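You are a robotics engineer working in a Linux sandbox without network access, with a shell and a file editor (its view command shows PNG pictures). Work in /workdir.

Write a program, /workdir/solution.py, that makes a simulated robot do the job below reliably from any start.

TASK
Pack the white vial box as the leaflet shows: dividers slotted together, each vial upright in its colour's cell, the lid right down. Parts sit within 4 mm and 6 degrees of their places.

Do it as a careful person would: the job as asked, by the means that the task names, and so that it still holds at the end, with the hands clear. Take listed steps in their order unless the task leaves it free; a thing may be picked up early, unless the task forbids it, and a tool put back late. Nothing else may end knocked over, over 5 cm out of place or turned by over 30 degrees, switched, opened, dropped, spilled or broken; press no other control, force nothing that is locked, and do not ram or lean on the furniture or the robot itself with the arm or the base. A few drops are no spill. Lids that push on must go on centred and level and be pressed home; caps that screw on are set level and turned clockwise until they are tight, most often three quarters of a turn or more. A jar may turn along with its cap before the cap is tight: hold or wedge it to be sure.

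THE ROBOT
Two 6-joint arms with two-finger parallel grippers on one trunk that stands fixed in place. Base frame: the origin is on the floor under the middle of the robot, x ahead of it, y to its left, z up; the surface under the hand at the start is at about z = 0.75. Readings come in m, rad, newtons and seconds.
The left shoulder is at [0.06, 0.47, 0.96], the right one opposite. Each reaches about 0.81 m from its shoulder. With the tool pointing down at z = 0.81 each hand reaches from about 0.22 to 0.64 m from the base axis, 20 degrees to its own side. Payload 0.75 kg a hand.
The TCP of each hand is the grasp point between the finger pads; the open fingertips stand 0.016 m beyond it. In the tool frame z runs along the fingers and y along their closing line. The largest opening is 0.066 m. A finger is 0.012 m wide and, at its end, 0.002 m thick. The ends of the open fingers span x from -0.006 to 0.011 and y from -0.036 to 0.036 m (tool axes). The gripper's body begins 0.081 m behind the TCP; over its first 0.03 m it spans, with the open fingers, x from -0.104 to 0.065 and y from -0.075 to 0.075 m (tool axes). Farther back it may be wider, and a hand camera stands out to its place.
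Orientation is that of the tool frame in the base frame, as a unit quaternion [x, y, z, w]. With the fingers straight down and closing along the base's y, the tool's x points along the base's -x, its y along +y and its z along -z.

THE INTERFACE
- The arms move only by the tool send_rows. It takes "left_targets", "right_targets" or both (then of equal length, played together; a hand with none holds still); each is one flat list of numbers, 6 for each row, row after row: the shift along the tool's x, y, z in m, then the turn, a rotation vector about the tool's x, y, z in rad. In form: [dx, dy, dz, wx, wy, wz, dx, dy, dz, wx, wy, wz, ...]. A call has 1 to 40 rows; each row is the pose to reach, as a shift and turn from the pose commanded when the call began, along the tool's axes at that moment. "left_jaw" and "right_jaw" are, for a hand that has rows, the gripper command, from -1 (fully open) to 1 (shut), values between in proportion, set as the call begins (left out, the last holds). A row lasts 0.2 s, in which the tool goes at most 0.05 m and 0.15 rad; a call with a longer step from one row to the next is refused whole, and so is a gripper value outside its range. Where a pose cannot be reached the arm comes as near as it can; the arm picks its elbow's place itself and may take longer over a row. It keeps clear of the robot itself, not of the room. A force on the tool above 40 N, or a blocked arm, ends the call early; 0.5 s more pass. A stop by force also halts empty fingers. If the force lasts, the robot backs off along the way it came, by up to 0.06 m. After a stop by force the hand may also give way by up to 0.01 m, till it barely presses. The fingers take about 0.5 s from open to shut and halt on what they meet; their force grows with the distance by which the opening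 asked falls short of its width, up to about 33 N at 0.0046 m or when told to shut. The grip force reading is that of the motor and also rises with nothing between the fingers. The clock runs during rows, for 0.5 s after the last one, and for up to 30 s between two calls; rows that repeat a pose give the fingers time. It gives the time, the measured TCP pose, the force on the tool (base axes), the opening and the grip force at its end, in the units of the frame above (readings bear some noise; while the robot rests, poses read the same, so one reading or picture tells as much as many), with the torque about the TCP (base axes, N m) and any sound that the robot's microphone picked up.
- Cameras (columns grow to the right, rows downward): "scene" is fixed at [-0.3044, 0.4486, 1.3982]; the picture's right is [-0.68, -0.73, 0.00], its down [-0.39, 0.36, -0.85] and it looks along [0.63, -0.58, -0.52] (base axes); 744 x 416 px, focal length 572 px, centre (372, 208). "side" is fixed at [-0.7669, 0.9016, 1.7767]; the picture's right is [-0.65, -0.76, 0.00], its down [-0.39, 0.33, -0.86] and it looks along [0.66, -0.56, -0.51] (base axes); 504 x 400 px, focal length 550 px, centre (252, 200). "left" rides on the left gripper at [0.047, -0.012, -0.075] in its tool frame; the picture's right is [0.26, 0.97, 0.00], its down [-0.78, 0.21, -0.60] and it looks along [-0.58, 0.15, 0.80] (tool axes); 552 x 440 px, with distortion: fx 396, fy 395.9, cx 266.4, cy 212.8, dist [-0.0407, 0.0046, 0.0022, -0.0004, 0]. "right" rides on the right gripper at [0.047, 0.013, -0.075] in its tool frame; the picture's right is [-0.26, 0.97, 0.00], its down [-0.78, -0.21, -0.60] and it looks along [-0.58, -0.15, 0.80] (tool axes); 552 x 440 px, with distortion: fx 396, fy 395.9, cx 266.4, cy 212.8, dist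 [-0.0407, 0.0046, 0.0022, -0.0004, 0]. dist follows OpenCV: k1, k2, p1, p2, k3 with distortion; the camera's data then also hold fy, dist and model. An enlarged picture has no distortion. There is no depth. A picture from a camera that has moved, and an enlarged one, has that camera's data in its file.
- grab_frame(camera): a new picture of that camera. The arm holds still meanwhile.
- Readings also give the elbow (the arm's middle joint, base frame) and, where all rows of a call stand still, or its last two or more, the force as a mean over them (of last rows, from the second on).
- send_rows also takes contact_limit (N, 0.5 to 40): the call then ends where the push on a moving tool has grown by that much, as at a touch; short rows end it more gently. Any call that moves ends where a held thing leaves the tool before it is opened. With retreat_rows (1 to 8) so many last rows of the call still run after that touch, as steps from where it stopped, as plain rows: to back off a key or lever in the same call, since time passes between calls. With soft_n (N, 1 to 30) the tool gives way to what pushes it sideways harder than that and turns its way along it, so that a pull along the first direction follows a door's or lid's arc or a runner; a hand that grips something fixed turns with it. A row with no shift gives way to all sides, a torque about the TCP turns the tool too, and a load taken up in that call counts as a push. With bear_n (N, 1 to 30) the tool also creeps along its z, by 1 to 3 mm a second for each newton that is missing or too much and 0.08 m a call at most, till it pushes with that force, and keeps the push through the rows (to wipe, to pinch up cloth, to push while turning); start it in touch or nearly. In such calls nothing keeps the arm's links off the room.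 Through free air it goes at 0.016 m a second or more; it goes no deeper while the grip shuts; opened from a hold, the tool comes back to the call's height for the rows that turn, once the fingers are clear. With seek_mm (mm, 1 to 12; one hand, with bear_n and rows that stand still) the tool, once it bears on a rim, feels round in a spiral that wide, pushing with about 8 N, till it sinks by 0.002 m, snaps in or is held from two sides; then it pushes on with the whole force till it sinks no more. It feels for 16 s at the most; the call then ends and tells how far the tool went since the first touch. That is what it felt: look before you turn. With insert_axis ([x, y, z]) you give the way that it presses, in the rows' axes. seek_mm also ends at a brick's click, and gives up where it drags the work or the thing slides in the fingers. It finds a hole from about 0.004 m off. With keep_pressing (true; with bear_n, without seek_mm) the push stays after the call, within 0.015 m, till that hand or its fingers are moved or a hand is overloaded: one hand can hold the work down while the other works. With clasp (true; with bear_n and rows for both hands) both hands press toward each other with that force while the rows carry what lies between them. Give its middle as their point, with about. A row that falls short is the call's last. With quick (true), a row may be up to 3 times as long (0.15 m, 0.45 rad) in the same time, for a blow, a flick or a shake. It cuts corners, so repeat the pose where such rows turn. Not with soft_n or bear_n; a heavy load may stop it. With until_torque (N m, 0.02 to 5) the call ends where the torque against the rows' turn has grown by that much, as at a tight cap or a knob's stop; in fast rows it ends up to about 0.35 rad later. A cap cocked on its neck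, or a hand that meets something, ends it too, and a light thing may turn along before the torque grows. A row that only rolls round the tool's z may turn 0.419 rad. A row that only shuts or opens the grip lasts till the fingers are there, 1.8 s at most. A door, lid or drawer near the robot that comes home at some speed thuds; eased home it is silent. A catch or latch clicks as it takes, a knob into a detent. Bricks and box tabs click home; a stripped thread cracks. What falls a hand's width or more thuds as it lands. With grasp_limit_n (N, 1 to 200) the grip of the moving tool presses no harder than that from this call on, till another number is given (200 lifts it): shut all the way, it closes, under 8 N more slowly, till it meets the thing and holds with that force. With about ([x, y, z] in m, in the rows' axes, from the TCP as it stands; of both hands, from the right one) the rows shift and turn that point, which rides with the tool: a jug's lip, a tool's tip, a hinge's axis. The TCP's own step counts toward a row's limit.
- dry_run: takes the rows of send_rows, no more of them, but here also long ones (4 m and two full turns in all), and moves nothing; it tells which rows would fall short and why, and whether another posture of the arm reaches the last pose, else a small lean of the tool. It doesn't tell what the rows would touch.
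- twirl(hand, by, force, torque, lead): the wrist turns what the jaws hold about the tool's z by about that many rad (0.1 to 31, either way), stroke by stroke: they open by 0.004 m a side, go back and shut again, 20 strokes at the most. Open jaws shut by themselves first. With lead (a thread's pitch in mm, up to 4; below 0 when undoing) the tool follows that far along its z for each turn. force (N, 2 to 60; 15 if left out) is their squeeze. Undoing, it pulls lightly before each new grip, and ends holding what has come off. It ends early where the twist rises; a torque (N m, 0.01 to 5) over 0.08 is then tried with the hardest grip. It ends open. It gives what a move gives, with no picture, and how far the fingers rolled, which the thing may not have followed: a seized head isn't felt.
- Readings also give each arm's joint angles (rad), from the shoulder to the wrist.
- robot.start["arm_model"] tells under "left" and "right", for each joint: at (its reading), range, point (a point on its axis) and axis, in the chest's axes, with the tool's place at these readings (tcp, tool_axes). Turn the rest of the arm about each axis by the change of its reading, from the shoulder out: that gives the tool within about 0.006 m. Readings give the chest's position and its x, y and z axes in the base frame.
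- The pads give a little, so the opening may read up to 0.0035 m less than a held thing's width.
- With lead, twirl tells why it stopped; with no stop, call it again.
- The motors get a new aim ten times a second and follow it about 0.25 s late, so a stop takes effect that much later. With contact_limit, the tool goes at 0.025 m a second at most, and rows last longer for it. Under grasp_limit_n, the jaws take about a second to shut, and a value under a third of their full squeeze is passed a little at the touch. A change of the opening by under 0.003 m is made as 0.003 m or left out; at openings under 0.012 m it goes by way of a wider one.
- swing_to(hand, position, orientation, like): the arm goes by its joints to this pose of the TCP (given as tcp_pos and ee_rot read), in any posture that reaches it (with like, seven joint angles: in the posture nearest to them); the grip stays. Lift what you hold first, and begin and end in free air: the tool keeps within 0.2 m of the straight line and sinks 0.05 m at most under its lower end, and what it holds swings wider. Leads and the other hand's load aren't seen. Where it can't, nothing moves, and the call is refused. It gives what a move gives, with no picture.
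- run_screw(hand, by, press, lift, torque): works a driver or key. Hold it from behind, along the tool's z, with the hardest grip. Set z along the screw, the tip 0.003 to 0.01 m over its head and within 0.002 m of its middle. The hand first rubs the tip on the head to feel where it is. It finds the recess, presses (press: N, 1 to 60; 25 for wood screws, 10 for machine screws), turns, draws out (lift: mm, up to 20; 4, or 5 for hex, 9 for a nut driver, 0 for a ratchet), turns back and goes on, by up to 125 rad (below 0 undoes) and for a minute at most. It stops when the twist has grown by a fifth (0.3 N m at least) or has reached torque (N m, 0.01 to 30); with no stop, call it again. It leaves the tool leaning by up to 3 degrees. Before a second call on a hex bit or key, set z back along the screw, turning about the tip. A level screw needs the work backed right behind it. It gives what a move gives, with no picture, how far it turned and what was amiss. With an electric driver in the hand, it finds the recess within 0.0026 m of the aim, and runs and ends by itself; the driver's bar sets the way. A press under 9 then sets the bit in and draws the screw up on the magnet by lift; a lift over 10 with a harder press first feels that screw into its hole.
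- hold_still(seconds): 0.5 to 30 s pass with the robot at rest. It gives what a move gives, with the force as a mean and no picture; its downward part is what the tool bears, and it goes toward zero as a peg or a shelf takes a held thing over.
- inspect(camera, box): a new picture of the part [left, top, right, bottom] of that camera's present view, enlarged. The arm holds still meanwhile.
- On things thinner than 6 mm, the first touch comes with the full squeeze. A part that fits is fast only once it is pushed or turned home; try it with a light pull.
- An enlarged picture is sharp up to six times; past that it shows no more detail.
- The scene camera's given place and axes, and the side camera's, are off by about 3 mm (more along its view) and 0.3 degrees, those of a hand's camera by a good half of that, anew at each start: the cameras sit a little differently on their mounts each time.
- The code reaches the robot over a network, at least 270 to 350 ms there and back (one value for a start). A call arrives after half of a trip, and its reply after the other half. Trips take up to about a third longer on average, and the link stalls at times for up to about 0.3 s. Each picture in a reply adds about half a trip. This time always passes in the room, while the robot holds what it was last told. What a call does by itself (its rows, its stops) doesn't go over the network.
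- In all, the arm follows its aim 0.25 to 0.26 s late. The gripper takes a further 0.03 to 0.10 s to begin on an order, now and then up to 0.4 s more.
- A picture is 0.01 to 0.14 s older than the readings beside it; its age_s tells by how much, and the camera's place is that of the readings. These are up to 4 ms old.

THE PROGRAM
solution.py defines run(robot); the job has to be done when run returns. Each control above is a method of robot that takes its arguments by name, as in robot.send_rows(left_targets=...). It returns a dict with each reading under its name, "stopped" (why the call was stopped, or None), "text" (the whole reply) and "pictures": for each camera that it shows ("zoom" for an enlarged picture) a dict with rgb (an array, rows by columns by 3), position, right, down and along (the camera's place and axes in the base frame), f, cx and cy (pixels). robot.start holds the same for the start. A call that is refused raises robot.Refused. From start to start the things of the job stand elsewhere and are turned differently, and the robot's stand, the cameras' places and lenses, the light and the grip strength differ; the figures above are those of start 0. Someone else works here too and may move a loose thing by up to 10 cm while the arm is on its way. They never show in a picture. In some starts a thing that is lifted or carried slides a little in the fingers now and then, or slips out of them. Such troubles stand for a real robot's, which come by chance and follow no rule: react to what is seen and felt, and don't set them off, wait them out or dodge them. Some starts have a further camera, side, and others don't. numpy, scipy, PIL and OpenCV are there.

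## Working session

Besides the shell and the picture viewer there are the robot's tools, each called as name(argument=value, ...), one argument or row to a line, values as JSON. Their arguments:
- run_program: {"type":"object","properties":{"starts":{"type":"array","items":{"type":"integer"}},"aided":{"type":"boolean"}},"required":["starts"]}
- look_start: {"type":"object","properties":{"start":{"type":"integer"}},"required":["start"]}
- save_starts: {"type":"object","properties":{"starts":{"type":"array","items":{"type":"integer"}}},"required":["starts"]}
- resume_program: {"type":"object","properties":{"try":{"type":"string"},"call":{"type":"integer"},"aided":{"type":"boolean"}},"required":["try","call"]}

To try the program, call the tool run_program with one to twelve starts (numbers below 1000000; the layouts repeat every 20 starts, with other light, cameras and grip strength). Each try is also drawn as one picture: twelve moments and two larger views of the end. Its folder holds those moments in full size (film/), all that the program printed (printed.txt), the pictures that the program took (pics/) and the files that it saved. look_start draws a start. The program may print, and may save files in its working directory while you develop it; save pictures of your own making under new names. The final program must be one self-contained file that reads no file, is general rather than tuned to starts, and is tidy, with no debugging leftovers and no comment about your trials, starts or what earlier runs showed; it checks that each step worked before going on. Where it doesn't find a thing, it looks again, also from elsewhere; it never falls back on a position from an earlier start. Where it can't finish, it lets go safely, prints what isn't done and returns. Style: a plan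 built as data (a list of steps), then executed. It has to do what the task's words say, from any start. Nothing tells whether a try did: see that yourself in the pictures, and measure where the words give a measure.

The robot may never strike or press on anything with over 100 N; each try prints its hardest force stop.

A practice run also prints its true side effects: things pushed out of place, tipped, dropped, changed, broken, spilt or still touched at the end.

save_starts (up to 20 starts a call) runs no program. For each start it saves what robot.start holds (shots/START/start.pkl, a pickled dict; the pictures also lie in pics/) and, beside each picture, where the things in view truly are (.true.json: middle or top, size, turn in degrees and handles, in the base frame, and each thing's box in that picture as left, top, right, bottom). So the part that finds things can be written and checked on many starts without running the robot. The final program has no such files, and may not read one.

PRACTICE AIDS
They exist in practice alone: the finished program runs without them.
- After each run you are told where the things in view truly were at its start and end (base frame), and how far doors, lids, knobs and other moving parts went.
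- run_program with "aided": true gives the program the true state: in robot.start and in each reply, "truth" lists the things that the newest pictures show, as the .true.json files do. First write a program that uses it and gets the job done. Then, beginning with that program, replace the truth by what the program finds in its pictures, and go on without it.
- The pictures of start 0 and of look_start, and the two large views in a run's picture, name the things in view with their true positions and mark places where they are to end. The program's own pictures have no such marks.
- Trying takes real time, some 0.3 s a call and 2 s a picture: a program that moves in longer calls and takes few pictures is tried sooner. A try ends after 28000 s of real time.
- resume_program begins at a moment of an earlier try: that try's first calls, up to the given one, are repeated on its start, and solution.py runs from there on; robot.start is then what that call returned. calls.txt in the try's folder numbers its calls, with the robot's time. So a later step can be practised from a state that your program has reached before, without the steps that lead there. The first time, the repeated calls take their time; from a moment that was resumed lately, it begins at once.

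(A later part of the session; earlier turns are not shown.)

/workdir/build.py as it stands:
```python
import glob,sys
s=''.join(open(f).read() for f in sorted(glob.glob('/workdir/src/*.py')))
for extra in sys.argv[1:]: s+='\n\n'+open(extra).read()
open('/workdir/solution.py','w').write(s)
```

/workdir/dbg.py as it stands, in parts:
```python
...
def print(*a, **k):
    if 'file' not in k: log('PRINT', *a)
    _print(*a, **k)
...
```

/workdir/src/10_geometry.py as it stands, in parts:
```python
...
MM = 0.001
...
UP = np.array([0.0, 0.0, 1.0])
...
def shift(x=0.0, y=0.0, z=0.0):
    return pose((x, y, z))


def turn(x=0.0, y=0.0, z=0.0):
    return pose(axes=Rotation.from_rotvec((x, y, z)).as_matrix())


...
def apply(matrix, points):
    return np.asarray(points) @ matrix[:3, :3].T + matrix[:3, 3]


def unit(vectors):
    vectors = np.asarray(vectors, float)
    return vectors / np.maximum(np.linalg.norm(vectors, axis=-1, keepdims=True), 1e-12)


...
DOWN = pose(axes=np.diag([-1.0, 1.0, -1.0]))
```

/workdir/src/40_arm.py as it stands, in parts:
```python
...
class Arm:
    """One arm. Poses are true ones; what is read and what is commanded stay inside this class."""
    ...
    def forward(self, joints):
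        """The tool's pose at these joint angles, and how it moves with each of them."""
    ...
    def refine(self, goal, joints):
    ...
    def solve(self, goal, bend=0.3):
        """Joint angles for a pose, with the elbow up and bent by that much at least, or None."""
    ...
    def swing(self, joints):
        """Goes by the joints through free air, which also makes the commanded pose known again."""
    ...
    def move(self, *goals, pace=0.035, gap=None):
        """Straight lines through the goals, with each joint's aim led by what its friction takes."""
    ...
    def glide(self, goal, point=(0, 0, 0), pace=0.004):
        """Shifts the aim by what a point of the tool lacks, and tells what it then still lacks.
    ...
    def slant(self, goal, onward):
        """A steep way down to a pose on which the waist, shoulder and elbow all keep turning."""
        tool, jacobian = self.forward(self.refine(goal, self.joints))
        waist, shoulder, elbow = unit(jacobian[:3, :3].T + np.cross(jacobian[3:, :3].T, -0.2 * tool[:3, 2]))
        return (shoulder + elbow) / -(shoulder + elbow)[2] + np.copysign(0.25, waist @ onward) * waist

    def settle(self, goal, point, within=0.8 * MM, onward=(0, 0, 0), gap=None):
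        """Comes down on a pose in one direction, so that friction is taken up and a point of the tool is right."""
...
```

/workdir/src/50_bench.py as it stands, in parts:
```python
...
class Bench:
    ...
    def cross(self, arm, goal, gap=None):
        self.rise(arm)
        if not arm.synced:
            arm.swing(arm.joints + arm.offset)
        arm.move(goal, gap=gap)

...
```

run_program(
  starts=[0,3,5,8],
)

```text
start 0: the program ran to its end; ended at 174 s after 109 calls; force stops 0; side effects: none; picture: runs/020_start0/film.png
truly, at the start (base frame, m): white vial box middle [0.365, -0.104, 0.778], turned -65.0 degrees; long card divider middle [0.303, -0.325, 0.78], turned -87.0 degrees; short card divider middle [0.236, -0.282, 0.78], turned -87.0 degrees; short card divider middle [0.239, -0.348, 0.78], turned -87.0 degrees; short card divider middle [0.242, -0.414, 0.78], turned -87.0 degrees; white box lid middle [0.405, -0.317, 0.78], turned -83.0 degrees; red sealed vial middle [0.372, 0.165, 0.793], turned -90.0 degrees; red sealed vial middle [0.308, 0.115, 0.793], turned -90.0 degrees; yellow sealed vial middle [0.308, 0.215, 0.793], turned -90.0 degrees; yellow sealed vial middle [0.372, 0.065, 0.793], turned -90.0 degrees; green sealed vial middle [0.216, -0.127, 0.789], turned -88.0 degrees; green sealed vial middle [0.372, 0.215, 0.793], turned -90.0 degrees; blue sealed vial middle [0.372, 0.115, 0.793], turned -90.0 degrees; blue sealed vial middle [0.308, 0.165, 0.793], turned -90.0 degrees; vial stand middle [0.34, 0.14, 0.761], turned -90.0 degrees; headspace cap middle [0.555, -0.31, 0.821], turned -90.0 degrees
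truly, at the end (base frame, m): white vial box middle [0.365, -0.104, 0.778], turned -65.0 degrees; long card divider middle [0.303, -0.325, 0.78], turned -87.0 degrees; short card divider middle [0.236, -0.282, 0.78], turned -87.0 degrees; short card divider middle [0.239, -0.348, 0.78], turned -87.0 degrees; short card divider middle [0.242, -0.414, 0.78], turned -87.0 degrees; white box lid middle [0.405, -0.317, 0.78], turned -83.0 degrees; red sealed vial middle [0.372, 0.165, 0.793], turned -90.0 degrees; red sealed vial middle [0.308, 0.115, 0.793], turned -90.0 degrees; yellow sealed vial middle [0.308, 0.215, 0.793], turned -90.0 degrees; yellow sealed vial middle [0.372, 0.065, 0.793], turned -90.0 degrees; green sealed vial middle [0.216, -0.127, 0.789], turned -88.0 degrees; green sealed vial middle [0.372, 0.215, 0.793], turned -90.0 degrees; blue sealed vial middle [0.372, 0.115, 0.793], turned -90.0 degrees; blue sealed vial middle [0.308, 0.165, 0.793], turned -90.0 degrees; divider holder middle [0.314, -0.344, 0.759], turned -87.0 degrees; vial stand middle [0.34, 0.14, 0.761], turned -90.0 degrees

start 3: the program ran to its end; ended at 179 s after 118 calls; force stops 0; side effects: none; picture: runs/020_start3/film.png
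truly, at the start (base frame, m): white vial box middle [0.366, -0.039, 0.778], turned -94.0 degrees; long card divider middle [0.315, -0.268, 0.78], turned -96.0 degrees; short card divider middle [0.254, -0.216, 0.78], turned -96.0 degrees; short card divider middle [0.248, -0.281, 0.78], turned -96.0 degrees; short card divider middle [0.242, -0.347, 0.78], turned -96.0 degrees; white box lid middle [0.49, -0.211, 0.775], turned 91.0 degrees; red sealed vial middle [0.372, 0.215, 0.793], turned -90.0 degrees; red sealed vial middle [0.308, 0.165, 0.793], turned -90.0 degrees; yellow sealed vial middle [0.308, 0.265, 0.793], turned -90.0 degrees; yellow sealed vial middle [0.28, 0.029, 0.789], turned -179.0 degrees; green sealed vial middle [0.236, 0.064, 0.789], turned -6.0 degrees; green sealed vial middle [0.324, 0.372, 0.789], turned 143.0 degrees; blue sealed vial middle [0.372, 0.165, 0.793], turned -90.0 degrees; blue sealed vial middle [0.308, 0.215, 0.793], turned -90.0 degrees; vial stand middle [0.34, 0.19, 0.761], turned -90.0 degrees; vial box leaflet middle [0.58, 0.23, 0.883], turned -94.0 degrees
truly, at the end (base frame, m): white vial box middle [0.366, -0.039, 0.778], turned -94.0 degrees; long card divider middle [0.315, -0.268, 0.78], turned -96.0 degrees; short card divider middle [0.254, -0.216, 0.78], turned -96.0 degrees; short card divider middle [0.248, -0.281, 0.78], turned -96.0 degrees; short card divider middle [0.242, -0.347, 0.78], turned -96.0 degrees; white box lid middle [0.49, -0.211, 0.775], turned 91.0 degrees; red sealed vial middle [0.372, 0.215, 0.793], turned -90.0 degrees; red sealed vial middle [0.308, 0.165, 0.793], turned -90.0 degrees; yellow sealed vial middle [0.308, 0.265, 0.793], turned -90.0 degrees; yellow sealed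 vial middle [0.28, 0.029, 0.789], turned -179.0 degrees; green sealed vial middle [0.236, 0.064, 0.789], turned -6.0 degrees; green sealed vial middle [0.324, 0.372, 0.789], turned 143.0 degrees; blue sealed vial middle [0.372, 0.165, 0.793], turned -90.0 degrees; blue sealed vial middle [0.308, 0.215, 0.793], turned -90.0 degrees; divider holder middle [0.323, -0.289, 0.759], turned -96.0 degrees; vial stand middle [0.34, 0.19, 0.761], turned -90.0 degrees

start 5: the program ran to its end; ended at 200 s after 130 calls; force stops 0; side effects: none; picture: runs/020_start5/film.png
truly, at the start (base frame, m): white vial box middle [0.42, -0.2, 0.778], turned -90.0 degrees; long card divider middle [0.362, -0.41, 0.78], turned -82.0 degrees; short card divider middle [0.291, -0.374, 0.78], turned -82.0 degrees; short card divider middle [0.301, -0.439, 0.78], turned -82.0 degrees; short card divider middle [0.31, -0.505, 0.78], turned -82.0 degrees; white box lid middle [0.493, -0.366, 0.78], turned 169.0 degrees; red sealed vial middle [0.422, 0.065, 0.793], turned -90.0 degrees; red sealed vial middle [0.358, 0.015, 0.793], turned -90.0 degrees; yellow sealed vial middle [0.358, 0.115, 0.793], turned -90.0 degrees; yellow sealed vial middle [0.301, -0.137, 0.789], turned 163.0 degrees; green sealed vial middle [0.358, -0.035, 0.793], turned -90.0 degrees; green sealed vial middle [0.422, 0.115, 0.793], turned -90.0 degrees; blue sealed vial middle [0.422, 0.015, 0.793], turned -90.0 degrees; blue sealed vial middle [0.358, 0.065, 0.793], turned -90.0 degrees; vial stand middle [0.39, 0.04, 0.761], turned -90.0 degrees; headspace cap middle [0.605, -0.41, 0.821], turned -90.0 degrees
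truly, at the end (base frame, m): white vial box middle [0.42, -0.2, 0.778], turned -90.0 degrees; long card divider middle [0.362, -0.41, 0.78], turned -82.0 degrees; short card divider middle [0.291, -0.374, 0.78], turned -82.0 degrees; short card divider middle [0.301, -0.439, 0.78], turned -82.0 degrees; short card divider middle [0.31, -0.505, 0.78], turned -82.0 degrees; white box lid middle [0.493, -0.366, 0.78], turned 169.0 degrees; red sealed vial middle [0.422, 0.065, 0.793], turned -90.0 degrees; red sealed vial middle [0.358, 0.015, 0.793], turned -90.0 degrees; yellow sealed vial middle [0.358, 0.115, 0.793], turned -90.0 degrees; yellow sealed vial middle [0.301, -0.137, 0.789], turned 163.0 degrees; green sealed vial middle [0.358, -0.035, 0.793], turned -90.0 degrees; green sealed vial middle [0.422, 0.115, 0.793], turned -90.0 degrees; blue sealed vial middle [0.422, 0.015, 0.793], turned -90.0 degrees; blue sealed vial middle [0.358, 0.065, 0.793], turned -90.0 degrees; divider holder middle [0.375, -0.429, 0.759], turned -82.0 degrees; headspace cap middle [0.605, -0.41, 0.821], turned -90.0 degrees

start 8: the program ran to its end; ended at 213 s after 136 calls; force stops 0; side effects: none; picture: runs/020_start8/film.png
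truly, at the start (base frame, m): white vial box middle [0.423, -0.21, 0.778], turned -91.0 degrees; long card divider middle [0.354, -0.421, 0.78], turned -114.0 degrees; short card divider middle [0.313, -0.353, 0.78], turned -114.0 degrees; short card divider middle [0.286, -0.413, 0.78], turned -114.0 degrees; short card divider middle [0.26, -0.474, 0.78], turned -114.0 degrees; white box lid middle [0.445, -0.481, 0.78], turned 57.0 degrees; red sealed vial middle [0.422, 0.065, 0.793], turned -90.0 degrees; red sealed vial middle [0.358, 0.015, 0.793], turned -90.0 degrees; yellow sealed vial middle [0.358, 0.115, 0.793], turned -90.0 degrees; yellow sealed vial middle [0.415, -0.096, 0.789], turned 68.0 degrees; green sealed vial middle [0.358, -0.035, 0.793], turned -90.0 degrees; green sealed vial middle [0.422, 0.115, 0.793], turned -90.0 degrees; blue sealed vial middle [0.422, 0.015, 0.793], turned -90.0 degrees; blue sealed vial middle [0.358, 0.065, 0.793], turned -90.0 degrees; vial stand middle [0.39, 0.04, 0.761], turned -90.0 degrees; divider holder middle [0.355, -0.444, 0.759], turned -114.0 degrees
truly, at the end (base frame, m): white vial box middle [0.423, -0.21, 0.778], turned -91.0 degrees; long card divider middle [0.354, -0.421, 0.78], turned -114.0 degrees; short card divider middle [0.313, -0.353, 0.78], turned -114.0 degrees; short card divider middle [0.286, -0.413, 0.78], turned -114.0 degrees; short card divider middle [0.26, -0.474, 0.78], turned -114.0 degrees; white box lid middle [0.445, -0.481, 0.78], turned 57.0 degrees; red sealed vial middle [0.422, 0.065, 0.793], turned -90.0 degrees; red sealed vial middle [0.358, 0.015, 0.793], turned -90.0 degrees; yellow sealed vial middle [0.358, 0.115, 0.793], turned -90.0 degrees;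 yellow sealed vial middle [0.415, -0.096, 0.789], turned 68.0 degrees; green sealed vial middle [0.358, -0.035, 0.793], turned -90.0 degrees; green sealed vial middle [0.422, 0.115, 0.793], turned -90.0 degrees; blue sealed vial middle [0.422, 0.015, 0.793], turned -90.0 degrees; blue sealed vial middle [0.358, 0.065, 0.793], turned -90.0 degrees; divider holder middle [0.355, -0.444, 0.759], turned -114.0 degrees; headspace cap middle [0.605, -0.41, 0.821], turned -90.0 degrees
```

```bash
cd /workdir && cat runs/020_start*/log.txt | sort -s -k2,2n
```

```text
r 0.48 bend 1.17 n 1 xy [0.3 0.7 0.4 0.2 0.5] z [-0.  -0.4  1.  -1.   0.2]
l 0.48 bend 1.17 n 1 xy [0.6 0.3 0.3 0.3 0.5] z [ 0.3 -0.  -0.1  0.2 -0.6]
r 0.48 bend 1.17 n 1 xy [0.7 0.1 0.6 0.5 1.2] z [ 0.4 -0.5 -0.4  1.   0.9]
l 0.48 bend 1.17 n 1 xy [0.4 0.6 0.5 0.4 0.5] z [ 0.8 -0.4 -0.6  0.4  0.3]
r 0.48 bend 1.17 n 1 xy [0.4 0.5 0.5 0.4 0.7] z [ 0.2 -0.1  0.6 -0.2 -0. ]
l 0.48 bend 1.17 n 1 xy [0.4 0.7 0.7 1.4 1.6] z [ 0.6 -0.7  0.3 -0.4 -0.2]
r 0.48 bend 1.17 n 1 xy [0.4 0.3 0.6 1.1 0.8] z [ 0.4  1.  -0.4 -1.4  1.4]
l 0.48 bend 1.17 n 1 xy [0.4 0.4 0.5 0.5 0.6] z [-0.4 -0.1 -0.  -0.3 -0. ]
r 0.51 bend 0.99 n 1 xy [0.6 0.7 0.8 0.6 0.5] z [ 0.3 -0.1 -0.4  0.4 -0.4]
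l 0.51 bend 0.99 n 1 xy [0.6 0.6 1.1 1.1 0.9] z [-0.3 -0.3  0.6 -0.6  0.8]
r 0.51 bend 0.99 n 3 xy [0.1 0.3 0.8 0.8 1. ] z [-0.8 -0.1  0.5 -0.   0.3]
l 0.51 bend 0.99 n 1 xy [0.3 0.5 0.8 0.4 0.2] z [ 0.4 -0.4  0.5 -0.3 -0.7]
r 0.51 bend 0.99 n 2 xy [0.5 0.5 0.8 0.7 0.3] z [-0.2  0.3  0.6 -0.  -0.7]
l 0.51 bend 0.99 n 2 xy [0.5 0.6 1.2 1.2 1.3] z [-0.2 -0.1 -0.   0.2 -0.2]
r 0.51 bend 0.99 n 2 xy [1.  1.1 1.4 0.8 1. ] z [-0.6 -0.   0.2  1.3 -1.6]
l 0.51 bend 0.99 n 4 xy [1.4 1.6 1.5 1.6 1.6] z [-0.2 -0.  -0.3 -0.4 -0.4]
r 0.53 bend 0.84 n 1 xy [0.3 0.3 0.6 0.4 1.5] z [ 0.2 -0.6  0.5  0.1  0.9]
l 0.53 bend 0.84 n 1 xy [0.4 0.7 0.6 0.9 1.1] z [-1.3 -0.1 -0.2  0.4 -0. ]
r 0.53 bend 0.84 n 2 xy [0.8 1.2 1.3 1.1 1.2] z [ 0.4 -0.5 -0.1  1.  -0.9]
l 0.53 bend 0.84 n 1 xy [0.1 0.  0.7 0.8 0.8] z [ 0.5  1.1 -0.9 -0.9  0.7]
r 0.53 bend 0.84 n 3 xy [0.8 0.2 0.2 0.3 0.7] z [ 1.2 -1.3  0.3 -0.2 -0.6]
l 0.53 bend 0.84 n 1 xy [0.3 0.5 1.1 1.1 1.5] z [ 0.6 -0.8  0.1 -0.1  0.3]
r 0.53 bend 0.84 n 1 xy [0.5 1.5 0.5 0.8 0.6] z [-1.3 -0.7  0.6 -0.8  1.3]
l 0.53 bend 0.84 n 1 xy [0.6 0.8 1.  1.  1. ] z [-1.  -0.1  0.8 -0.4  0.7]
r 0.545 bend 0.72 n 1 xy [0.4 0.2 0.4 0.5 0.8] z [-0.4 -0.   0.4 -0.2  0.3]
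l 0.545 bend 0.72 n 1 xy [0.5 0.5 0.8 0.6 0.7] z [-3.4 -0.2 -0.3 -0.4 -0.1]
r 0.545 bend 0.72 n 2 xy [0.9 0.3 0.5 1.2 1. ] z [-3.4  0.5 -0.7  1.  -0.1]
l 0.545 bend 0.72 n 1 xy [0.7 0.6 0.5 0.1 0.6] z [ 0.4 -0.1 -1.2  0.4  0.7]
r 0.545 bend 0.72 n 1 xy [0.6 0.3 0.3 0.9 0.4] z [ 0.5 -1.8  0.1  0.5 -0.6]
l 0.545 bend 0.72 n 1 xy [0.4 1.2 1.5 1.4 1.7] z [-0.7 -0.1  0.5 -0.  -0. ]
r 0.545 bend 0.72 n 1 xy [0.3 0.2 1.6 1.2 1.3] z [ 0.6 -1.3  1.4 -1.1  1.5]
l 0.545 bend 0.72 n 2 xy [0.7 5.4 2.5 2.7 4.1] z [-0.1 -4.8  8.8 -3.6 -4.8]
r 0.555 bend 0.62 n 2 xy [0.8 0.9 0.7 0.3 1. ] z [ 0.3  1.3 -1.3 -0.1  0.2]
l 0.555 bend 0.62 n 1 xy [0.3 0.1 0.7 0.3 0.9] z [ 0.1  0.4  0.4 -0.9 -0.2]
r 0.555 bend 0.62 n 2 xy [0.8 1.8 1.2 1.1 1.1] z [ 1.1  1.4 -2.3 -0.9  0.8]
l 0.555 bend 0.62 n 1 xy [0.6 0.5 1.  0.8 1.1] z [ 0.2 -0.2 -2.3 -0.4 -0.6]
r 0.555 bend 0.62 n 3 xy [1.1 0.8 1.3 0.6 1. ] z [-1.1  1.7 -1.9  0.4 -0.3]
l 0.555 bend 0.62 n 2 xy [0.2 0.9 1.5 1.5 1.3] z [-0.1 -0.5  0.2  0.6 -0.5]
r 0.555 bend 0.62 n 2 xy [1.  2.2 0.7 1.6 0.8] z [-0.5  2.9 -1.2 -1.4 -0.5]
l 0.555 bend 0.62 n 4 xy [1.2 0.3 0.4 0.4 0.4] z [-1.7  0.4  0.3 -0.6  0.8]
r 0.565 bend 0.51 n 1 xy [0.4 1.2 1.1 1.1 1.4] z [ 1.4  1.9 -3.8  1.4 -2.2]
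l 0.565 bend 0.51 n 3 xy [0.5 0.5 0.5 0.8 0.7] z [ 0.5 -0.5  0.2 -0.6 -0. ]
r 0.565 bend 0.51 n 2 xy [0.2 4.7 5.6 0.7 3.5] z [ -0.1  -4.2  16.3 -11.1  -4.2]
l 0.565 bend 0.51 n 1 xy [0.7 1.  1.4 2.  0.6] z [-2.2  4.1 -3.7  4.  -4.2]
r 0.565 bend 0.51 n 3 xy [1.1 0.6 1.3 1.8 0.9] z [ 3.4 -2.4 -1.4  2.7 -2.3]
l 0.565 bend 0.51 n 2 xy [0.4 0.3 0.4 0.5 0.9] z [ 0.1 -0.2  0.5 -0.6 -0. ]
r 0.565 bend 0.51 n 2 xy [0.9 0.7 0.6 0.9 0.9] z [-1.9 -1.2  1.3 -0.3 -0.6]
l 0.565 bend 0.51 n 3 xy [0.5 0.9 0.9 1.6 1. ] z [ 0.8 -0.2 -0.6  0.9 -1.2]
```

```bash
cd /workdir && sed -n 20,23p runs/020_start3/calls.txt | cut -c1-400; cat > x3.py <<'E'
def run(robot):
    np.set_printoptions(precision=1,suppress=True,linewidth=200)
    L,R=(Arm(robot,s) for s in('left','right'))
    out=open('log.txt','w'); data=[]
    L.swing(L.solve(shift(.3,.34,.95)@DOWN)); R.swing(R.solve(shift(.3,-.34,.95)@DOWN))
    send=robot.send_rows
    class Spy:
        Refused=robot.Refused
        def send_rows(s,**k):
            s.last=send(**k); return s.last
    a=R; a.robot=spy=Spy(); snd=a.send
    def logged(aims,*x,**k):
        q0=a.joints; snd(aims,*x,**k)
        c=a.refine(a.aim,a.joints); J=a.forward(a.joints)[1]
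        tau=J.T@np.r_[spy.last['right_ft_force'],spy.last['right_wrist_torque']]
        print(len(aims),'dq',(a.joints-q0)*1000,'q-c',(a.joints-c)*1000,'tau',tau*10,file=out,flush=True)
        data.append((np.array(aims),a.joints,tau,spy.last['time_s']))
    a.send=logged
    for r in(.51,.565,.555):
        g=shift(*(a.shoulder[:2]+r*np.array([.6,.8])),.917)@turn(z=.7)@DOWN
        foot=(0,0,.084)
        print('r',r,file=out)
        a.move(shift(z=.017)@g)
        try: a.settle(g,foot,1.5*MM)
        except Trouble: pass
        print('settled',file=out)
        for d in(12,23,36,50): print('   miss',a.glide(shift(z=-d*MM)@g,foot)/MM,file=out)
        for k in range(3): a.send([a.aim]*5)
    print(spy.last['right_ft_force'],spy.last['right_wrist_torque'],spy.last['right_joint angles'],file=out)
E
python3 build.py x3.py
```

```text
20 30.7 s send_rows
21 32.3 s send_rows
22 33.7 s send_rows
23 35.4 s send_rows
```

run_program(
  starts=[3],
)

```text
start 3: the program ran to its end; ended at 62 s after 38 calls; force stops 0; side effects: none; picture: runs/021_start3/film.png
truly, at the start (base frame, m): white vial box middle [0.366, -0.039, 0.778], turned -94.0 degrees; long card divider middle [0.315, -0.268, 0.78], turned -96.0 degrees; short card divider middle [0.254, -0.216, 0.78], turned -96.0 degrees; short card divider middle [0.248, -0.281, 0.78], turned -96.0 degrees; short card divider middle [0.242, -0.347, 0.78], turned -96.0 degrees; white box lid middle [0.49, -0.211, 0.775], turned 91.0 degrees; red sealed vial middle [0.372, 0.215, 0.793], turned -90.0 degrees; red sealed vial middle [0.308, 0.165, 0.793], turned -90.0 degrees; yellow sealed vial middle [0.308, 0.265, 0.793], turned -90.0 degrees; yellow sealed vial middle [0.28,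 0.029, 0.789], turned -179.0 degrees; green sealed vial middle [0.236, 0.064, 0.789], turned -6.0 degrees; green sealed vial middle [0.324, 0.372, 0.789], turned 143.0 degrees; blue sealed vial middle [0.372, 0.165, 0.793], turned -90.0 degrees; blue sealed vial middle [0.308, 0.215, 0.793], turned -90.0 degrees; vial stand middle [0.34, 0.19, 0.761], turned -90.0 degrees; vial box leaflet middle [0.58, 0.23, 0.883], turned -94.0 degrees
truly, at the end (base frame, m): white vial box middle [0.366, -0.039, 0.778], turned -94.0 degrees; long card divider middle [0.315, -0.268, 0.78], turned -96.0 degrees; short card divider middle [0.254, -0.216, 0.78], turned -96.0 degrees; short card divider middle [0.248, -0.281, 0.78], turned -96.0 degrees; short card divider middle [0.242, -0.347, 0.78], turned -96.0 degrees; white box lid middle [0.49, -0.211, 0.775], turned 91.0 degrees; red sealed vial middle [0.372, 0.215, 0.793], turned -90.0 degrees; red sealed vial middle [0.308, 0.165, 0.793], turned -90.0 degrees; yellow sealed vial middle [0.308, 0.265, 0.793], turned -90.0 degrees; yellow sealed vial middle [0.28, 0.029, 0.789], turned -179.0 degrees; green sealed vial middle [0.236, 0.064, 0.789], turned -6.0 degrees; green sealed vial middle [0.324, 0.372, 0.789], turned 143.0 degrees; blue sealed vial middle [0.372, 0.165, 0.793], turned -90.0 degrees; blue sealed vial middle [0.308, 0.215, 0.793], turned -90.0 degrees; vial cap middle [0.554, -0.143, 0.782], turned -90.0 degrees; sample vial middle [0.554, -0.143, 0.768], turned -90.0 degrees
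```

```bash
cd /workdir && cat runs/021_start*/log.txt
```

```text
r 0.51
9 dq [  420.    771.2 -1006.4     2.5   235.9  -276.5] q-c [-9.3  1.4 31.6  1.7 -9.9  1.5] tau [ 5.2  3.9 23.8  1.8 18.5  0.6]
3 dq [ -3.    0.6  13.8  -6.1 -20.1  -2. ] q-c [-6.4  1.2 17.  -2.4 -9.7 -2.5] tau [ -1.2 -10.5 -11.3  -0.3  -3.8  -0.4]
3 dq [  8.3   9.2   7.3   1.6 -17.5   9.9] q-c [-5.4  3.  11.8 -0.6 -7.4  0. ] tau [ -1.3 -14.4 -11.8  -0.5  -2.3  -0.6]
2 dq [  0.3   1.9  13.4  -0.  -15.3  -1.6] q-c [-5.7  3.1  9.3 -0.6 -5.  -2.2] tau [ -1.5 -11.4  -8.9  -0.7  -1.5  -0.7]
settled
4 dq [  0.6   8.7  28.9  -0.  -37.7   0.7] q-c [-5.4  1.9 12.  -0.6 -6.6 -1.8] tau [  4.3 -12.4  -7.5   1.6   0.3  -0.5]
   miss [0.4 0.3 0.2]
3 dq [  0.3  12.8  12.   -0.  -24.8   0.4] q-c [-4.8  3.   7.5 -0.6 -3.2 -1.2] tau [  0.9 -12.8 -11.7   0.3  -3.2  -0.5]
   miss [ 0.  -0.5 -0.8]
4 dq [  1.1  13.9  27.6  -1.2 -43.2   1.5] q-c [-3.1  4.1  9.8 -1.8 -8.2  0.9] tau [ -1.4 -11.1  -9.7  -0.4  -2.3  -0.4]
   miss [ 0.3 -0.5  1.2]
4 dq [ -0.3  19.3  13.3   1.1 -30.9  -0.6] q-c [-2.4  9.8  2.5 -0.7 -5.   1.3] tau [ -1.8 -11.3  -6.9  -0.4  -0.    0.1]
   miss [ 0.1 -1.   0.8]
5 dq [ 0.7  0.4  1.  -1.8 -0.3  1.3] q-c [-1.7 10.2  3.6 -2.5 -5.3  2.6] tau [ 2.  -5.6 -3.1  0.4  0.4 -0.3]
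5 dq [ 0.4  0.1  0.5 -0.  -0.6  0.4] q-c [-1.2 10.3  4.1 -2.5 -5.9  3.1] tau [ -3.3 -10.4  -5.1  -1.4   0.9  -0.6]
5 dq [-0.2  1.  -0.3  1.2  1.  -0.6] q-c [-1.5 11.3  3.8 -1.3 -4.9  2.4] tau [-3.8 -6.3 -2.4 -1.6  1.2 -0.7]
r 0.565
6 dq [  -2.8  215.8 -627.     4.6  418.    -8.2] q-c [ 6.   6.2 30.3 -0.9 -8.1  2.8] tau [-3.2  6.8 25.5 -1.5 26.4  0.7]
4 dq [ -9.6  -0.8  36.6  -4.  -30.9  -5.3] q-c [-8.2 20.   9.4 -0.9 -5.2 -5.2] tau [ -1.4  -6.7 -13.   -0.4 -10.9  -0.9]
2 dq [ 9.   0.9 -7.6  0.1  6.8  6.4] q-c [-7.1 10.2 19.2 -0.7 -5.2 -6.6] tau [-2.8 19.7 33.4 -0.4 26.6 -0.6]
2 dq [  3.7   4.9   2.5  -0.4 -19.    6.2] q-c [-4.4  2.6 19.8 -1.1 -9.8 -1.4] tau [ 0.  -3.4 -0.8  0.3  1.6 -0.6]
4 dq [ -9.5 -14.5  -6.8   3.9  23.5 -13.8] q-c [-5.1 11.3 -2.5 -1.4  6.1 -6.4] tau [ -4.4 -11.7 -10.3  -1.5  -4.7  -0.4]
3 dq [  2.7   4.8  28.2  -0.6 -30.3   2.7] q-c [-5.3 15.8 -4.8 -1.9  6.6 -6.6] tau [ -1.  -15.5 -12.3  -0.3  -4.4  -0.2]
1 dq [ 3.2  3.2 -1.   0.6 -4.9  3.2] q-c [-4.8 13.9 -6.4 -1.3  7.4 -6. ] tau [-2.7 -9.7 -6.1 -0.9 -0.7 -0.4]
settled
4 dq [  0.5   1.   55.1  -0.1 -48.9   0.5] q-c [-3.5 17.8 -2.1 -1.4  6.4 -4.6] tau [  1.8 -12.2 -16.1   0.9 -10.4  -0.3]
   miss [1.6 0.9 3.5]
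2 dq [  0.3   5.3   5.7   0.1 -18.2  -1.6] q-c [-1.9 11.7 -0.1 -1.4  3.2 -4.9] tau [ -0.9 -12.5 -10.   -0.6  -3.4  -0.4]
   miss [ 0.1 -1.4 -2.8]
4 dq [  0.3   0.5  53.3  -1.7 -52.7   0.4] q-c [ 0.1 12.5 -0.2 -3.1  3.6 -2.7] tau [ -1.6 -13.7 -12.8  -0.3  -5.6  -0.1]
   miss [ 0.7 -0.1  0.4]
4 dq [ -0.4  11.5  17.8   2.3 -33.2  -0.7] q-c [ 0.8 13.6 -8.4 -0.8  6.9 -2.2] tau [  1.8 -13.5 -10.4   1.   -3.1  -0.1]
   miss [ 0.  -1.7 -1.8]
5 dq [ 0.1  2.2 -2.4 -0.6  3.   0.2] q-c [  0.9  15.8 -10.9  -1.4   9.9  -2. ] tau [-0.6 -9.1 -7.4  0.3 -2.3  0.1]
5 dq [ 0.1  0.2  2.  -0.  -2.2  0.1] q-c [ 1.1 16.  -8.9 -1.4  7.7 -1.8] tau [ -5.1 -15.5  -8.6  -1.7  -0.1   0.3]
5 dq [ 0.5  0.4  1.  -1.7 -0.3  0.8] q-c [ 1.6 16.4 -7.9 -3.1  7.5 -1.1] tau [  2.4 -11.5  -5.7   1.1   0.5   0.1]
r 0.555
3 dq [ -1.4 -77.6 -72.3   3.3 155.    0.4] q-c [ 5.7 39.2 16.   0.2 -1.5 -5.6] tau [ 2.  21.3 12.2  0.1  0.8 -0.1]
4 dq [ -7.  -12.7  49.2  -4.5 -36.   -0.6] q-c [-5.9 11.  19.6 -0.3 -9.5 -0.8] tau [ -3.7  -9.  -17.3  -1.1 -13.   -1. ]
2 dq [ 5.3  2.  -1.7  1.1  1.4  5.3] q-c [ -5.8   0.5  32.3   0.9 -10.   -0.8] tau [-4.5  4.7 24.5 -1.4 23.7 -0.7]
2 dq [  2.1  21.9 -15.9  -0.6  -3.2   2.1] q-c [-5.3  5.4 24.4  0.4 -4.3 -0.3] tau [-2.  12.2 27.3 -0.8 22.7 -0.7]
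settled
3 dq [  0.1   7.8  15.2   1.2 -35.7   0. ] q-c [-5.  11.9  3.4  1.6 -2.5 -0.1] tau [  2.  -14.9 -12.4   0.8  -4.5  -0.3]
   miss [-2.4 -4.  -2.7]
4 dq [  0.3   1.8  87.1  -0.7 -64.6   0.4] q-c [-3.8 33.4  8.2  0.9 -4.5  1.1] tau [ -5.4  -6.2 -28.8  -1.8 -25.1  -0.5]
   miss [ 3.1  3.4 13.3]
2 dq [  0.7  -2.1 -20.4  -2.1  11.9   1. ] q-c [ -2.3   7.4  33.2  -1.3 -14.    2.9] tau [ 3.7 15.2 27.7  1.6 19.3 -0.3]
   miss [ 0.8  0.7 -6.9]
6 dq [ -0.6  17.5  10.    2.4 -45.7  -2.7] q-c [-2.4  7.6  5.3  1.1 -4.6  0.6] tau [  2.9 -19.6 -13.1   1.2  -2.4  -0.1]
   miss [-3.  -5.  -8.2]
5 dq [ 0.1 -1.7  5.2 -0.  -3.5  0.1] q-c [-2.3  6.  10.4  1.1 -8.1  0.7] tau [ -3.3 -13.9  -9.   -1.1  -1.5  -0.2]
5 dq [ 0.2  2.5 -3.  -0.6  3.3  0.3] q-c [-2.   8.4  7.5  0.5 -4.8  1. ] tau [  3.  -11.1  -5.1   1.    1.   -0. ]
5 dq [ 1.   0.4  0.2 -1.7  0.5  1.3] q-c [-1.   8.9  7.7 -1.2 -4.3  2.3] tau [  1.2 -13.4  -7.3   0.3   0.3  -0.2]
[0.0, 0.3, 2.5] [-0.06, 0.05, 0.02] [0.93, 0.833, 0.0, 0.888, -0.002, 1.417, 0.232]
```

```bash
cd /workdir && cat > x3.py <<'E'
def run(robot):
    np.set_printoptions(precision=0,suppress=True,linewidth=200)
    R=Arm(robot,'right'); out=open('log.txt','w')
    R.swing(R.solve(shift(.33,-.2,1.0)@DOWN))
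    def rows(*r):
        rep=robot.send_rows(right_targets=np.ravel(r).tolist()); return np.array(rep['right_joint angles'])[[0,1,3,4,5,6]]*1000
    def seq(name,j,*r,n=12):
        q=np.array([rows(*r) for k in range(n)]); print(name,np.diff(q@j),file=out,flush=True)
    roll=np.array([0,0,0,0,0,1.]); pitch=np.array([0,1,1,0,1.,0])
    rows([0,0,0,0,0,.05])
    seq('roll only',roll,[0,0,0,0,0,.003])
    seq('roll+down',roll,[0,0,.002,0,0,.003])
    seq('roll+down 3 rows',roll,[0,0,.001,0,0,.001],[0,0,.002,0,0,.002],[0,0,.003,0,0,.003])
    seq('roll, dither x',roll,[0,0,0,.022,0,.003],[0,0,0,0,0,.003])
    seq('roll 7',roll,[0,0,0,0,0,.007])
    seq('roll 13',roll,[0,0,0,0,0,.013])
    seq('roll 1',roll,[0,0,0,0,0,.001],n=24)
    seq('roll3 pitch 20',roll,[0,0,0,0,.02,.003],n=8)
E
python3 build.py x3.py
```

```text
(no output)
```

run_program(
  starts=[3],
)

```text
start 3: the program ran to its end; ended at 117 s after 106 calls; force stops 0; side effects: none; picture: runs/022_start3/film.png
truly, at the start (base frame, m): white vial box middle [0.366, -0.039, 0.778], turned -94.0 degrees; long card divider middle [0.315, -0.268, 0.78], turned -96.0 degrees; short card divider middle [0.254, -0.216, 0.78], turned -96.0 degrees; short card divider middle [0.248, -0.281, 0.78], turned -96.0 degrees; short card divider middle [0.242, -0.347, 0.78], turned -96.0 degrees; white box lid middle [0.49, -0.211, 0.775], turned 91.0 degrees; red sealed vial middle [0.372, 0.215, 0.793], turned -90.0 degrees; red sealed vial middle [0.308, 0.165, 0.793], turned -90.0 degrees; yellow sealed vial middle [0.308, 0.265, 0.793], turned -90.0 degrees; yellow sealed vial middle [0.28, 0.029, 0.789], turned -179.0 degrees; green sealed vial middle [0.236, 0.064, 0.789],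 turned -6.0 degrees; green sealed vial middle [0.324, 0.372, 0.789], turned 143.0 degrees; blue sealed vial middle [0.372, 0.165, 0.793], turned -90.0 degrees; blue sealed vial middle [0.308, 0.215, 0.793], turned -90.0 degrees; vial stand middle [0.34, 0.19, 0.761], turned -90.0 degrees; vial box leaflet middle [0.58, 0.23, 0.883], turned -94.0 degrees
truly, at the end (base frame, m): white vial box middle [0.366, -0.039, 0.778], turned -94.0 degrees; long card divider middle [0.315, -0.268, 0.78], turned -96.0 degrees; short card divider middle [0.254, -0.216, 0.78], turned -96.0 degrees; short card divider middle [0.248, -0.281, 0.78], turned -96.0 degrees; short card divider middle [0.242, -0.347, 0.78], turned -96.0 degrees; white box lid middle [0.49, -0.211, 0.775], turned 91.0 degrees; red sealed vial middle [0.372, 0.215, 0.793], turned -90.0 degrees; red sealed vial middle [0.308, 0.165, 0.793], turned -90.0 degrees; yellow sealed vial middle [0.308, 0.265, 0.793], turned -90.0 degrees; yellow sealed vial middle [0.28, 0.029, 0.789], turned -179.0 degrees; green sealed vial middle [0.236, 0.064, 0.789], turned -6.0 degrees; green sealed vial middle [0.324, 0.372, 0.789], turned 143.0 degrees; blue sealed vial middle [0.372, 0.165, 0.793], turned -90.0 degrees; blue sealed vial middle [0.308, 0.215, 0.793], turned -90.0 degrees; divider holder middle [0.323, -0.289, 0.759], turned -96.0 degrees; vial stand middle [0.34, 0.19, 0.761], turned -90.0 degrees
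```

```bash
cd /workdir && cat runs/022_start*/log.txt
```

```text
roll only [ 0.  0.  2.  0.  8.  0.  0. 11.  2.  1.  2.]
roll+down [3. 4. 7. 0. 3. 9. 0. 4. 5. 0. 3.]
roll+down 3 rows [4. 3. 4. 0. 7. 2. 3. 4. 1. 2. 3.]
roll, dither x [ 5.  2.  3.  2.  4.  0. 10.  2.  2.  0.  0.]
roll 7 [15.  6.  3.  7.  5.  7.  9.  2. 14.  5.  7.]
roll 13 [ 5. 14. 18. 17. 12. 14. 14. 14.  2. 19. 11.]
roll 1 [ 0.  1.  5.  0.  0.  0.  0.  0.  0.  0.  0.  0.  2.  0. 11.  0.  0.  0.  0.  1.  0.  0.  2.]
roll3 pitch 20 [-12. -16. -15. -11. -12. -12.  -7.]
```

```bash
cd /workdir && cat > x3.py <<'E'
def glide2(self, goal, point, pace=0.004, comp=1.0, thr=0.0006):
    nominal = self.solve(goal, 0); now = self.joints + self.offset
    step = nominal - self.nominal
    for _ in range(2):
        tool, jac = self.forward(now + step)
        lever = jac[:3, :3] + np.cross(jac[3:, :3].T, tool[:3, :3] @ point).T
        step[:3] += np.linalg.solve(lever, apply(goal, point) - apply(tool, point))
    way = np.sign(step) * (np.abs(step) > thr)
    count = int(np.linalg.norm(apply(goal, point) - apply(self.place, point)) / pace) + 1
    start = self.refine(self.aim, self.joints) + comp * self.FRICTION * (way - self.way)
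    self.way, self.nominal = way, nominal
    self.send([self.forward(start + step * abs(way) * k / count)[0] for k in range(1, count + 1)])
    return apply(goal, point) - apply(self.place, point)
def run(robot):
    np.set_printoptions(precision=1,suppress=True,linewidth=200)
    L,R=(Arm(robot,s) for s in('left','right'))
    out=open('log.txt','w')
    L.swing(L.solve(shift(.3,.34,.95)@DOWN)); R.swing(R.solve(shift(.3,-.34,.95)@DOWN))
    foot=np.array((0,0,.084))
    for a,sg in((R,1),(L,-1)):
        for name,comp,slant in(('B',1,0),('C',.6,0),('D',.6,1)):
          for r,az in((.48,.8),(.53,.95),(.555,.8),(.57,.95)):
            g=shift(*(a.shoulder[:2]+r*np.array([np.cos(az),np.sin(az)*sg])),.917)@turn(z=sg*.7)@DOWN
            way=a.slant(g,(0,0,0)) if slant else -UP
            a.move(shift(*-.022*way)@g,shift(*-.010*way)@g,pace=.02); a.nominal=a.solve(shift(*-.010*way)@g,0)
            ms=[glide2(a,shift(*-d*MM*way)@g,foot,comp=comp) for d in(5,0)]
            ms+=[glide2(a,shift(z=-d*MM)@g,foot,comp=comp) for d in(12,23,36,50)]
            ms=np.array(ms)/MM
            print(name,r,a.side[0],*ms.ravel().round(2),file=out,flush=True)
        a.move(shift(.3,-.34*sg,.95)@DOWN)
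E
cat > t3.py <<'E'
import sys,glob,numpy as np,collections
np.set_printoptions(precision=1,suppress=True,linewidth=200)
D=collections.defaultdict(list)
for f in glob.glob(f'/workdir/runs/{sys.argv[1]}_start*/log.txt'):
    for l in open(f):
        w=l.split(); D[w[0],w[1]].append(np.array(w[3:],float).reshape(-1,3))
for k in sorted(D):
    m=np.array(D[k]); xy=np.hypot(m[...,0],m[...,1])
    print(*k,len(m),'xy rms',np.sqrt((xy**2).mean(0)),'max',xy.max(0),'z rms',np.sqrt((m[...,2]**2).mean(0)))
E
python3 build.py x3.py
```

```text
(no output)
```

run_program(
  starts=[3,8],
)

```text
start 3: the program ran to its end; ended at 277 s after 172 calls; force stops 0; side effects: none; picture: runs/023_start3/film.png
truly, at the start (base frame, m): white vial box middle [0.366, -0.039, 0.778], turned -94.0 degrees; long card divider middle [0.315, -0.268, 0.78], turned -96.0 degrees; short card divider middle [0.254, -0.216, 0.78], turned -96.0 degrees; short card divider middle [0.248, -0.281, 0.78], turned -96.0 degrees; short card divider middle [0.242, -0.347, 0.78], turned -96.0 degrees; white box lid middle [0.49, -0.211, 0.775], turned 91.0 degrees; red sealed vial middle [0.372, 0.215, 0.793], turned -90.0 degrees; red sealed vial middle [0.308, 0.165, 0.793], turned -90.0 degrees; yellow sealed vial middle [0.308, 0.265, 0.793], turned -90.0 degrees; yellow sealed vial middle [0.28, 0.029, 0.789], turned -179.0 degrees; green sealed vial middle [0.236, 0.064, 0.789], turned -6.0 degrees; green sealed vial middle [0.324, 0.372, 0.789], turned 143.0 degrees; blue sealed vial middle [0.372, 0.165, 0.793], turned -90.0 degrees; blue sealed vial middle [0.308, 0.215, 0.793], turned -90.0 degrees; vial stand middle [0.34, 0.19, 0.761], turned -90.0 degrees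; vial box leaflet middle [0.58, 0.23, 0.883], turned -94.0 degrees
truly, at the end (base frame, m): white vial box middle [0.366, -0.039, 0.778], turned -94.0 degrees; long card divider middle [0.315, -0.268, 0.78], turned -96.0 degrees; short card divider middle [0.254, -0.216, 0.78], turned -96.0 degrees; short card divider middle [0.248, -0.281, 0.78], turned -96.0 degrees; short card divider middle [0.242, -0.347, 0.78], turned -96.0 degrees; white box lid middle [0.49, -0.211, 0.775], turned 91.0 degrees; red sealed vial middle [0.372, 0.215, 0.793], turned -90.0 degrees; red sealed vial middle [0.308, 0.165, 0.793], turned -90.0 degrees; yellow sealed vial middle [0.308, 0.265, 0.793], turned -90.0 degrees; yellow sealed vial middle [0.28, 0.029, 0.789], turned -179.0 degrees; green sealed vial middle [0.236, 0.064, 0.789], turned -6.0 degrees; green sealed vial middle [0.324, 0.372, 0.789], turned 143.0 degrees; blue sealed vial middle [0.372, 0.165, 0.793], turned -90.0 degrees; blue sealed vial middle [0.308, 0.215, 0.793], turned -90.0 degrees; divider holder middle [0.323, -0.289, 0.759], turned -96.0 degrees; vial stand middle [0.34, 0.19, 0.761], turned -90.0 degrees

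start 8: the program ran to its end; ended at 290 s after 172 calls; force stops 0; side effects: none; picture: runs/023_start8/film.png
truly, at the start (base frame, m): white vial box middle [0.423, -0.21, 0.778], turned -91.0 degrees; long card divider middle [0.354, -0.421, 0.78], turned -114.0 degrees; short card divider middle [0.313, -0.353, 0.78], turned -114.0 degrees; short card divider middle [0.286, -0.413, 0.78], turned -114.0 degrees; short card divider middle [0.26, -0.474, 0.78], turned -114.0 degrees; white box lid middle [0.445, -0.481, 0.78], turned 57.0 degrees; red sealed vial middle [0.422, 0.065, 0.793], turned -90.0 degrees; red sealed vial middle [0.358, 0.015, 0.793], turned -90.0 degrees; yellow sealed vial middle [0.358, 0.115, 0.793], turned -90.0 degrees; yellow sealed vial middle [0.415, -0.096, 0.789], turned 68.0 degrees; green sealed vial middle [0.358, -0.035, 0.793], turned -90.0 degrees; green sealed vial middle [0.422, 0.115, 0.793], turned -90.0 degrees; blue sealed vial middle [0.422, 0.015, 0.793], turned -90.0 degrees; blue sealed vial middle [0.358, 0.065, 0.793], turned -90.0 degrees; vial stand middle [0.39, 0.04, 0.761], turned -90.0 degrees; divider holder middle [0.355, -0.444, 0.759], turned -114.0 degrees
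truly, at the end (base frame, m): white vial box middle [0.423, -0.21, 0.778], turned -91.0 degrees; long card divider middle [0.354, -0.421, 0.78], turned -114.0 degrees; short card divider middle [0.313, -0.353, 0.78], turned -114.0 degrees; short card divider middle [0.286, -0.413, 0.78], turned -114.0 degrees; short card divider middle [0.26, -0.474, 0.78], turned -114.0 degrees; white box lid middle [0.445, -0.481, 0.78], turned 57.0 degrees; red sealed vial middle [0.422, 0.065, 0.793], turned -90.0 degrees; red sealed vial middle [0.358, 0.015, 0.793], turned -90.0 degrees; yellow sealed vial middle [0.358, 0.115, 0.793], turned -90.0 degrees; yellow sealed vial middle [0.415, -0.096, 0.789], turned 68.0 degrees; green sealed vial middle [0.358, -0.035, 0.793], turned -90.0 degrees; green sealed vial middle [0.422, 0.115, 0.793], turned -90.0 degrees; blue sealed vial middle [0.422, 0.015, 0.793], turned -90.0 degrees; blue sealed vial middle [0.358, 0.065, 0.793], turned -90.0 degrees; divider holder middle [0.355, -0.444, 0.759], turned -114.0 degrees; headspace cap middle [0.605, -0.41, 0.821], turned -90.0 degrees
```

```bash
cd /workdir && python3 t3.py 023
```

```text
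B 0.48 4 xy rms [1.  1.1 0.9 0.6 0.8 1. ] max [1.2 2.1 1.3 1.  1.1 1.7] z rms [0.5 0.7 0.7 0.8 0.5 1. ]
B 0.53 4 xy rms [2.2 1.9 2.1 1.2 1.7 0.6] max [3.6 2.5 4.  1.7 3.1 0.8] z rms [0.7 2.8 3.9 1.9 1.6 1.1]
B 0.555 4 xy rms [1.9 0.8 1.2 0.8 0.8 1.4] max [2.5 1.1 1.7 1.2 1.  2.5] z rms [7.7 1.8 3.4 2.5 0.9 0.6]
B 0.57 4 xy rms [2.1 1.4 1.2 1.3 1.6 1.5] max [2.8 2.2 1.7 2.1 2.  2. ] z rms [5.7 2.7 1.3 2.2 3.  2.5]
C 0.48 4 xy rms [1.  1.4 0.8 0.9 0.6 0.4] max [1.5 2.3 1.1 1.3 0.7 0.7] z rms [1.4 1.9 0.4 0.7 0.6 0.8]
C 0.53 4 xy rms [1.4 1.3 1.3 1.  0.6 0.6] max [2.  1.4 1.8 1.3 0.9 0.9] z rms [1.  1.2 1.2 0.8 0.4 0.8]
C 0.555 4 xy rms [1.1 1.3 1.3 1.3 1.7 1.4] max [1.8 1.9 1.6 1.6 3.  2.2] z rms [1.6 3.4 2.6 1.2 2.9 2. ]
C 0.57 4 xy rms [1.2 2.  1.4 0.7 1.1 0.6] max [2.2 2.9 2.  0.9 2.2 0.9] z rms [1.9 2.9 2.7 1.2 2.5 1.9]
D 0.48 4 xy rms [0.8 1.1 0.9 0.8 0.9 0.8] max [1.1 2.1 1.3 1.1 1.2 1.1] z rms [1.4 1.  0.7 0.7 0.5 0.5]
D 0.53 4 xy rms [0.7 1.8 1.2 0.8 0.7 0.6] max [1.2 2.6 1.5 1.1 0.9 0.8] z rms [0.5 1.4 1.1 0.5 0.8 0.6]
D 0.555 4 xy rms [1.3 1.3 1.1 0.7 0.9 0.7] max [2.2 2.2 1.7 1.  1.  1. ] z rms [1.2 1.3 0.7 1.8 0.9 0.4]
D 0.57 4 xy rms [1.2 1.6 1.4 1.1 1.7 1.6] max [1.6 1.8 2.  1.5 2.1 1.8] z rms [1.5 0.6 4.3 1.3 4.  2.8]
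```

```bash
cd /workdir
cat > x3.py <<'E'
def settle2(self, goal, point, relax, tang, backs):
    tool, jacobian = self.forward(self.refine(goal, self.joints))
    waist, shoulder, elbow = unit(jacobian[:3, :3].T + np.cross(jacobian[3:, :3].T, -0.2 * tool[:3, 2]))
    way=(shoulder + elbow) / -(shoulder + elbow)[2] + tang * waist
    self.move(shift(*(-26 * MM * way)) @ goal, shift(*(-backs[0] * MM * way)) @ goal, pace=0.012)
    m=self.glide(shift(*(-backs[1]*MM * way)) @ goal, point)
    w = apply(goal, point) - apply(self.place, point)
    count = int(np.linalg.norm(w) / .004) + 1
    aims=[shift(*(w * k / count)) @ self.aim for k in range(1, count + 1)]
    if relax: aims+=[aims[-1],shift(*-relax*MM*waist)@aims[-1]]
    self.send(aims)
    return [m,apply(goal, point) - apply(self.place, point)],waist
def run(robot):
    np.set_printoptions(precision=1,suppress=True,linewidth=200)
    L,R=(Arm(robot,s) for s in('left','right'))
    out=open('log.txt','w')
    L.swing(L.solve(shift(.3,.34,.95)@DOWN)); R.swing(R.solve(shift(.3,-.34,.95)@DOWN))
    foot=np.array((0,0,.084))
    for a,sg in((R,1),(L,-1)):
        for name,relax,tang,backs in(('A',0,.25,(12,5)),('E',2,.25,(12,5)),('F',2,.45,(14,7))):
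          for r,az in((.44,.8),(.47,.95),(.49,.8),(.51,.95),(.525,.85)):
            g=shift(*(a.shoulder[:2]+r*np.array([np.cos(az),np.sin(az)*sg])),.917)@turn(z=sg*.7)@DOWN
            a.move(shift(z=.017)@g)
            ms,waist=settle2(a,g,foot,relax,tang,backs)
            ms+=[a.glide(shift(z=-d*MM)@g,foot) for d in(12,23,36)]
            ms=np.array(ms)/MM@np.array([waist,np.cross(waist,UP),UP]).T
            print(name,'x',a.side[0],*ms.ravel().round(2),file=out,flush=True)
        a.move(shift(.3,-.34*sg,.95)@DOWN)
E
cat > t3.py <<'E'
import sys,glob,numpy as np,collections
np.set_printoptions(precision=2,suppress=True,linewidth=200)
D=collections.defaultdict(list)
for f in glob.glob(f'/workdir/runs/{sys.argv[1]}_start*/log.txt'):
    for l in open(f):
        w=l.split(); D[w[0],w[1]].append(np.array(w[3:],float).reshape(-1,3))
for k in sorted(D):
    m=np.array(D[k]); xy=np.hypot(m[...,0],m[...,1]); good=xy[:,1]<.8
    print(*k,len(m),good.sum())
    for n,mm in(('all',m),('good',m[good])):
        print(' ',n,'tang mean',mm[...,0].mean(0),'sd',mm[...,0].std(0),'rad mean',mm[...,1].mean(0),'sd',mm[...,1].std(0))
E
python3 build.py x3.py
```

```text
(no output)
```

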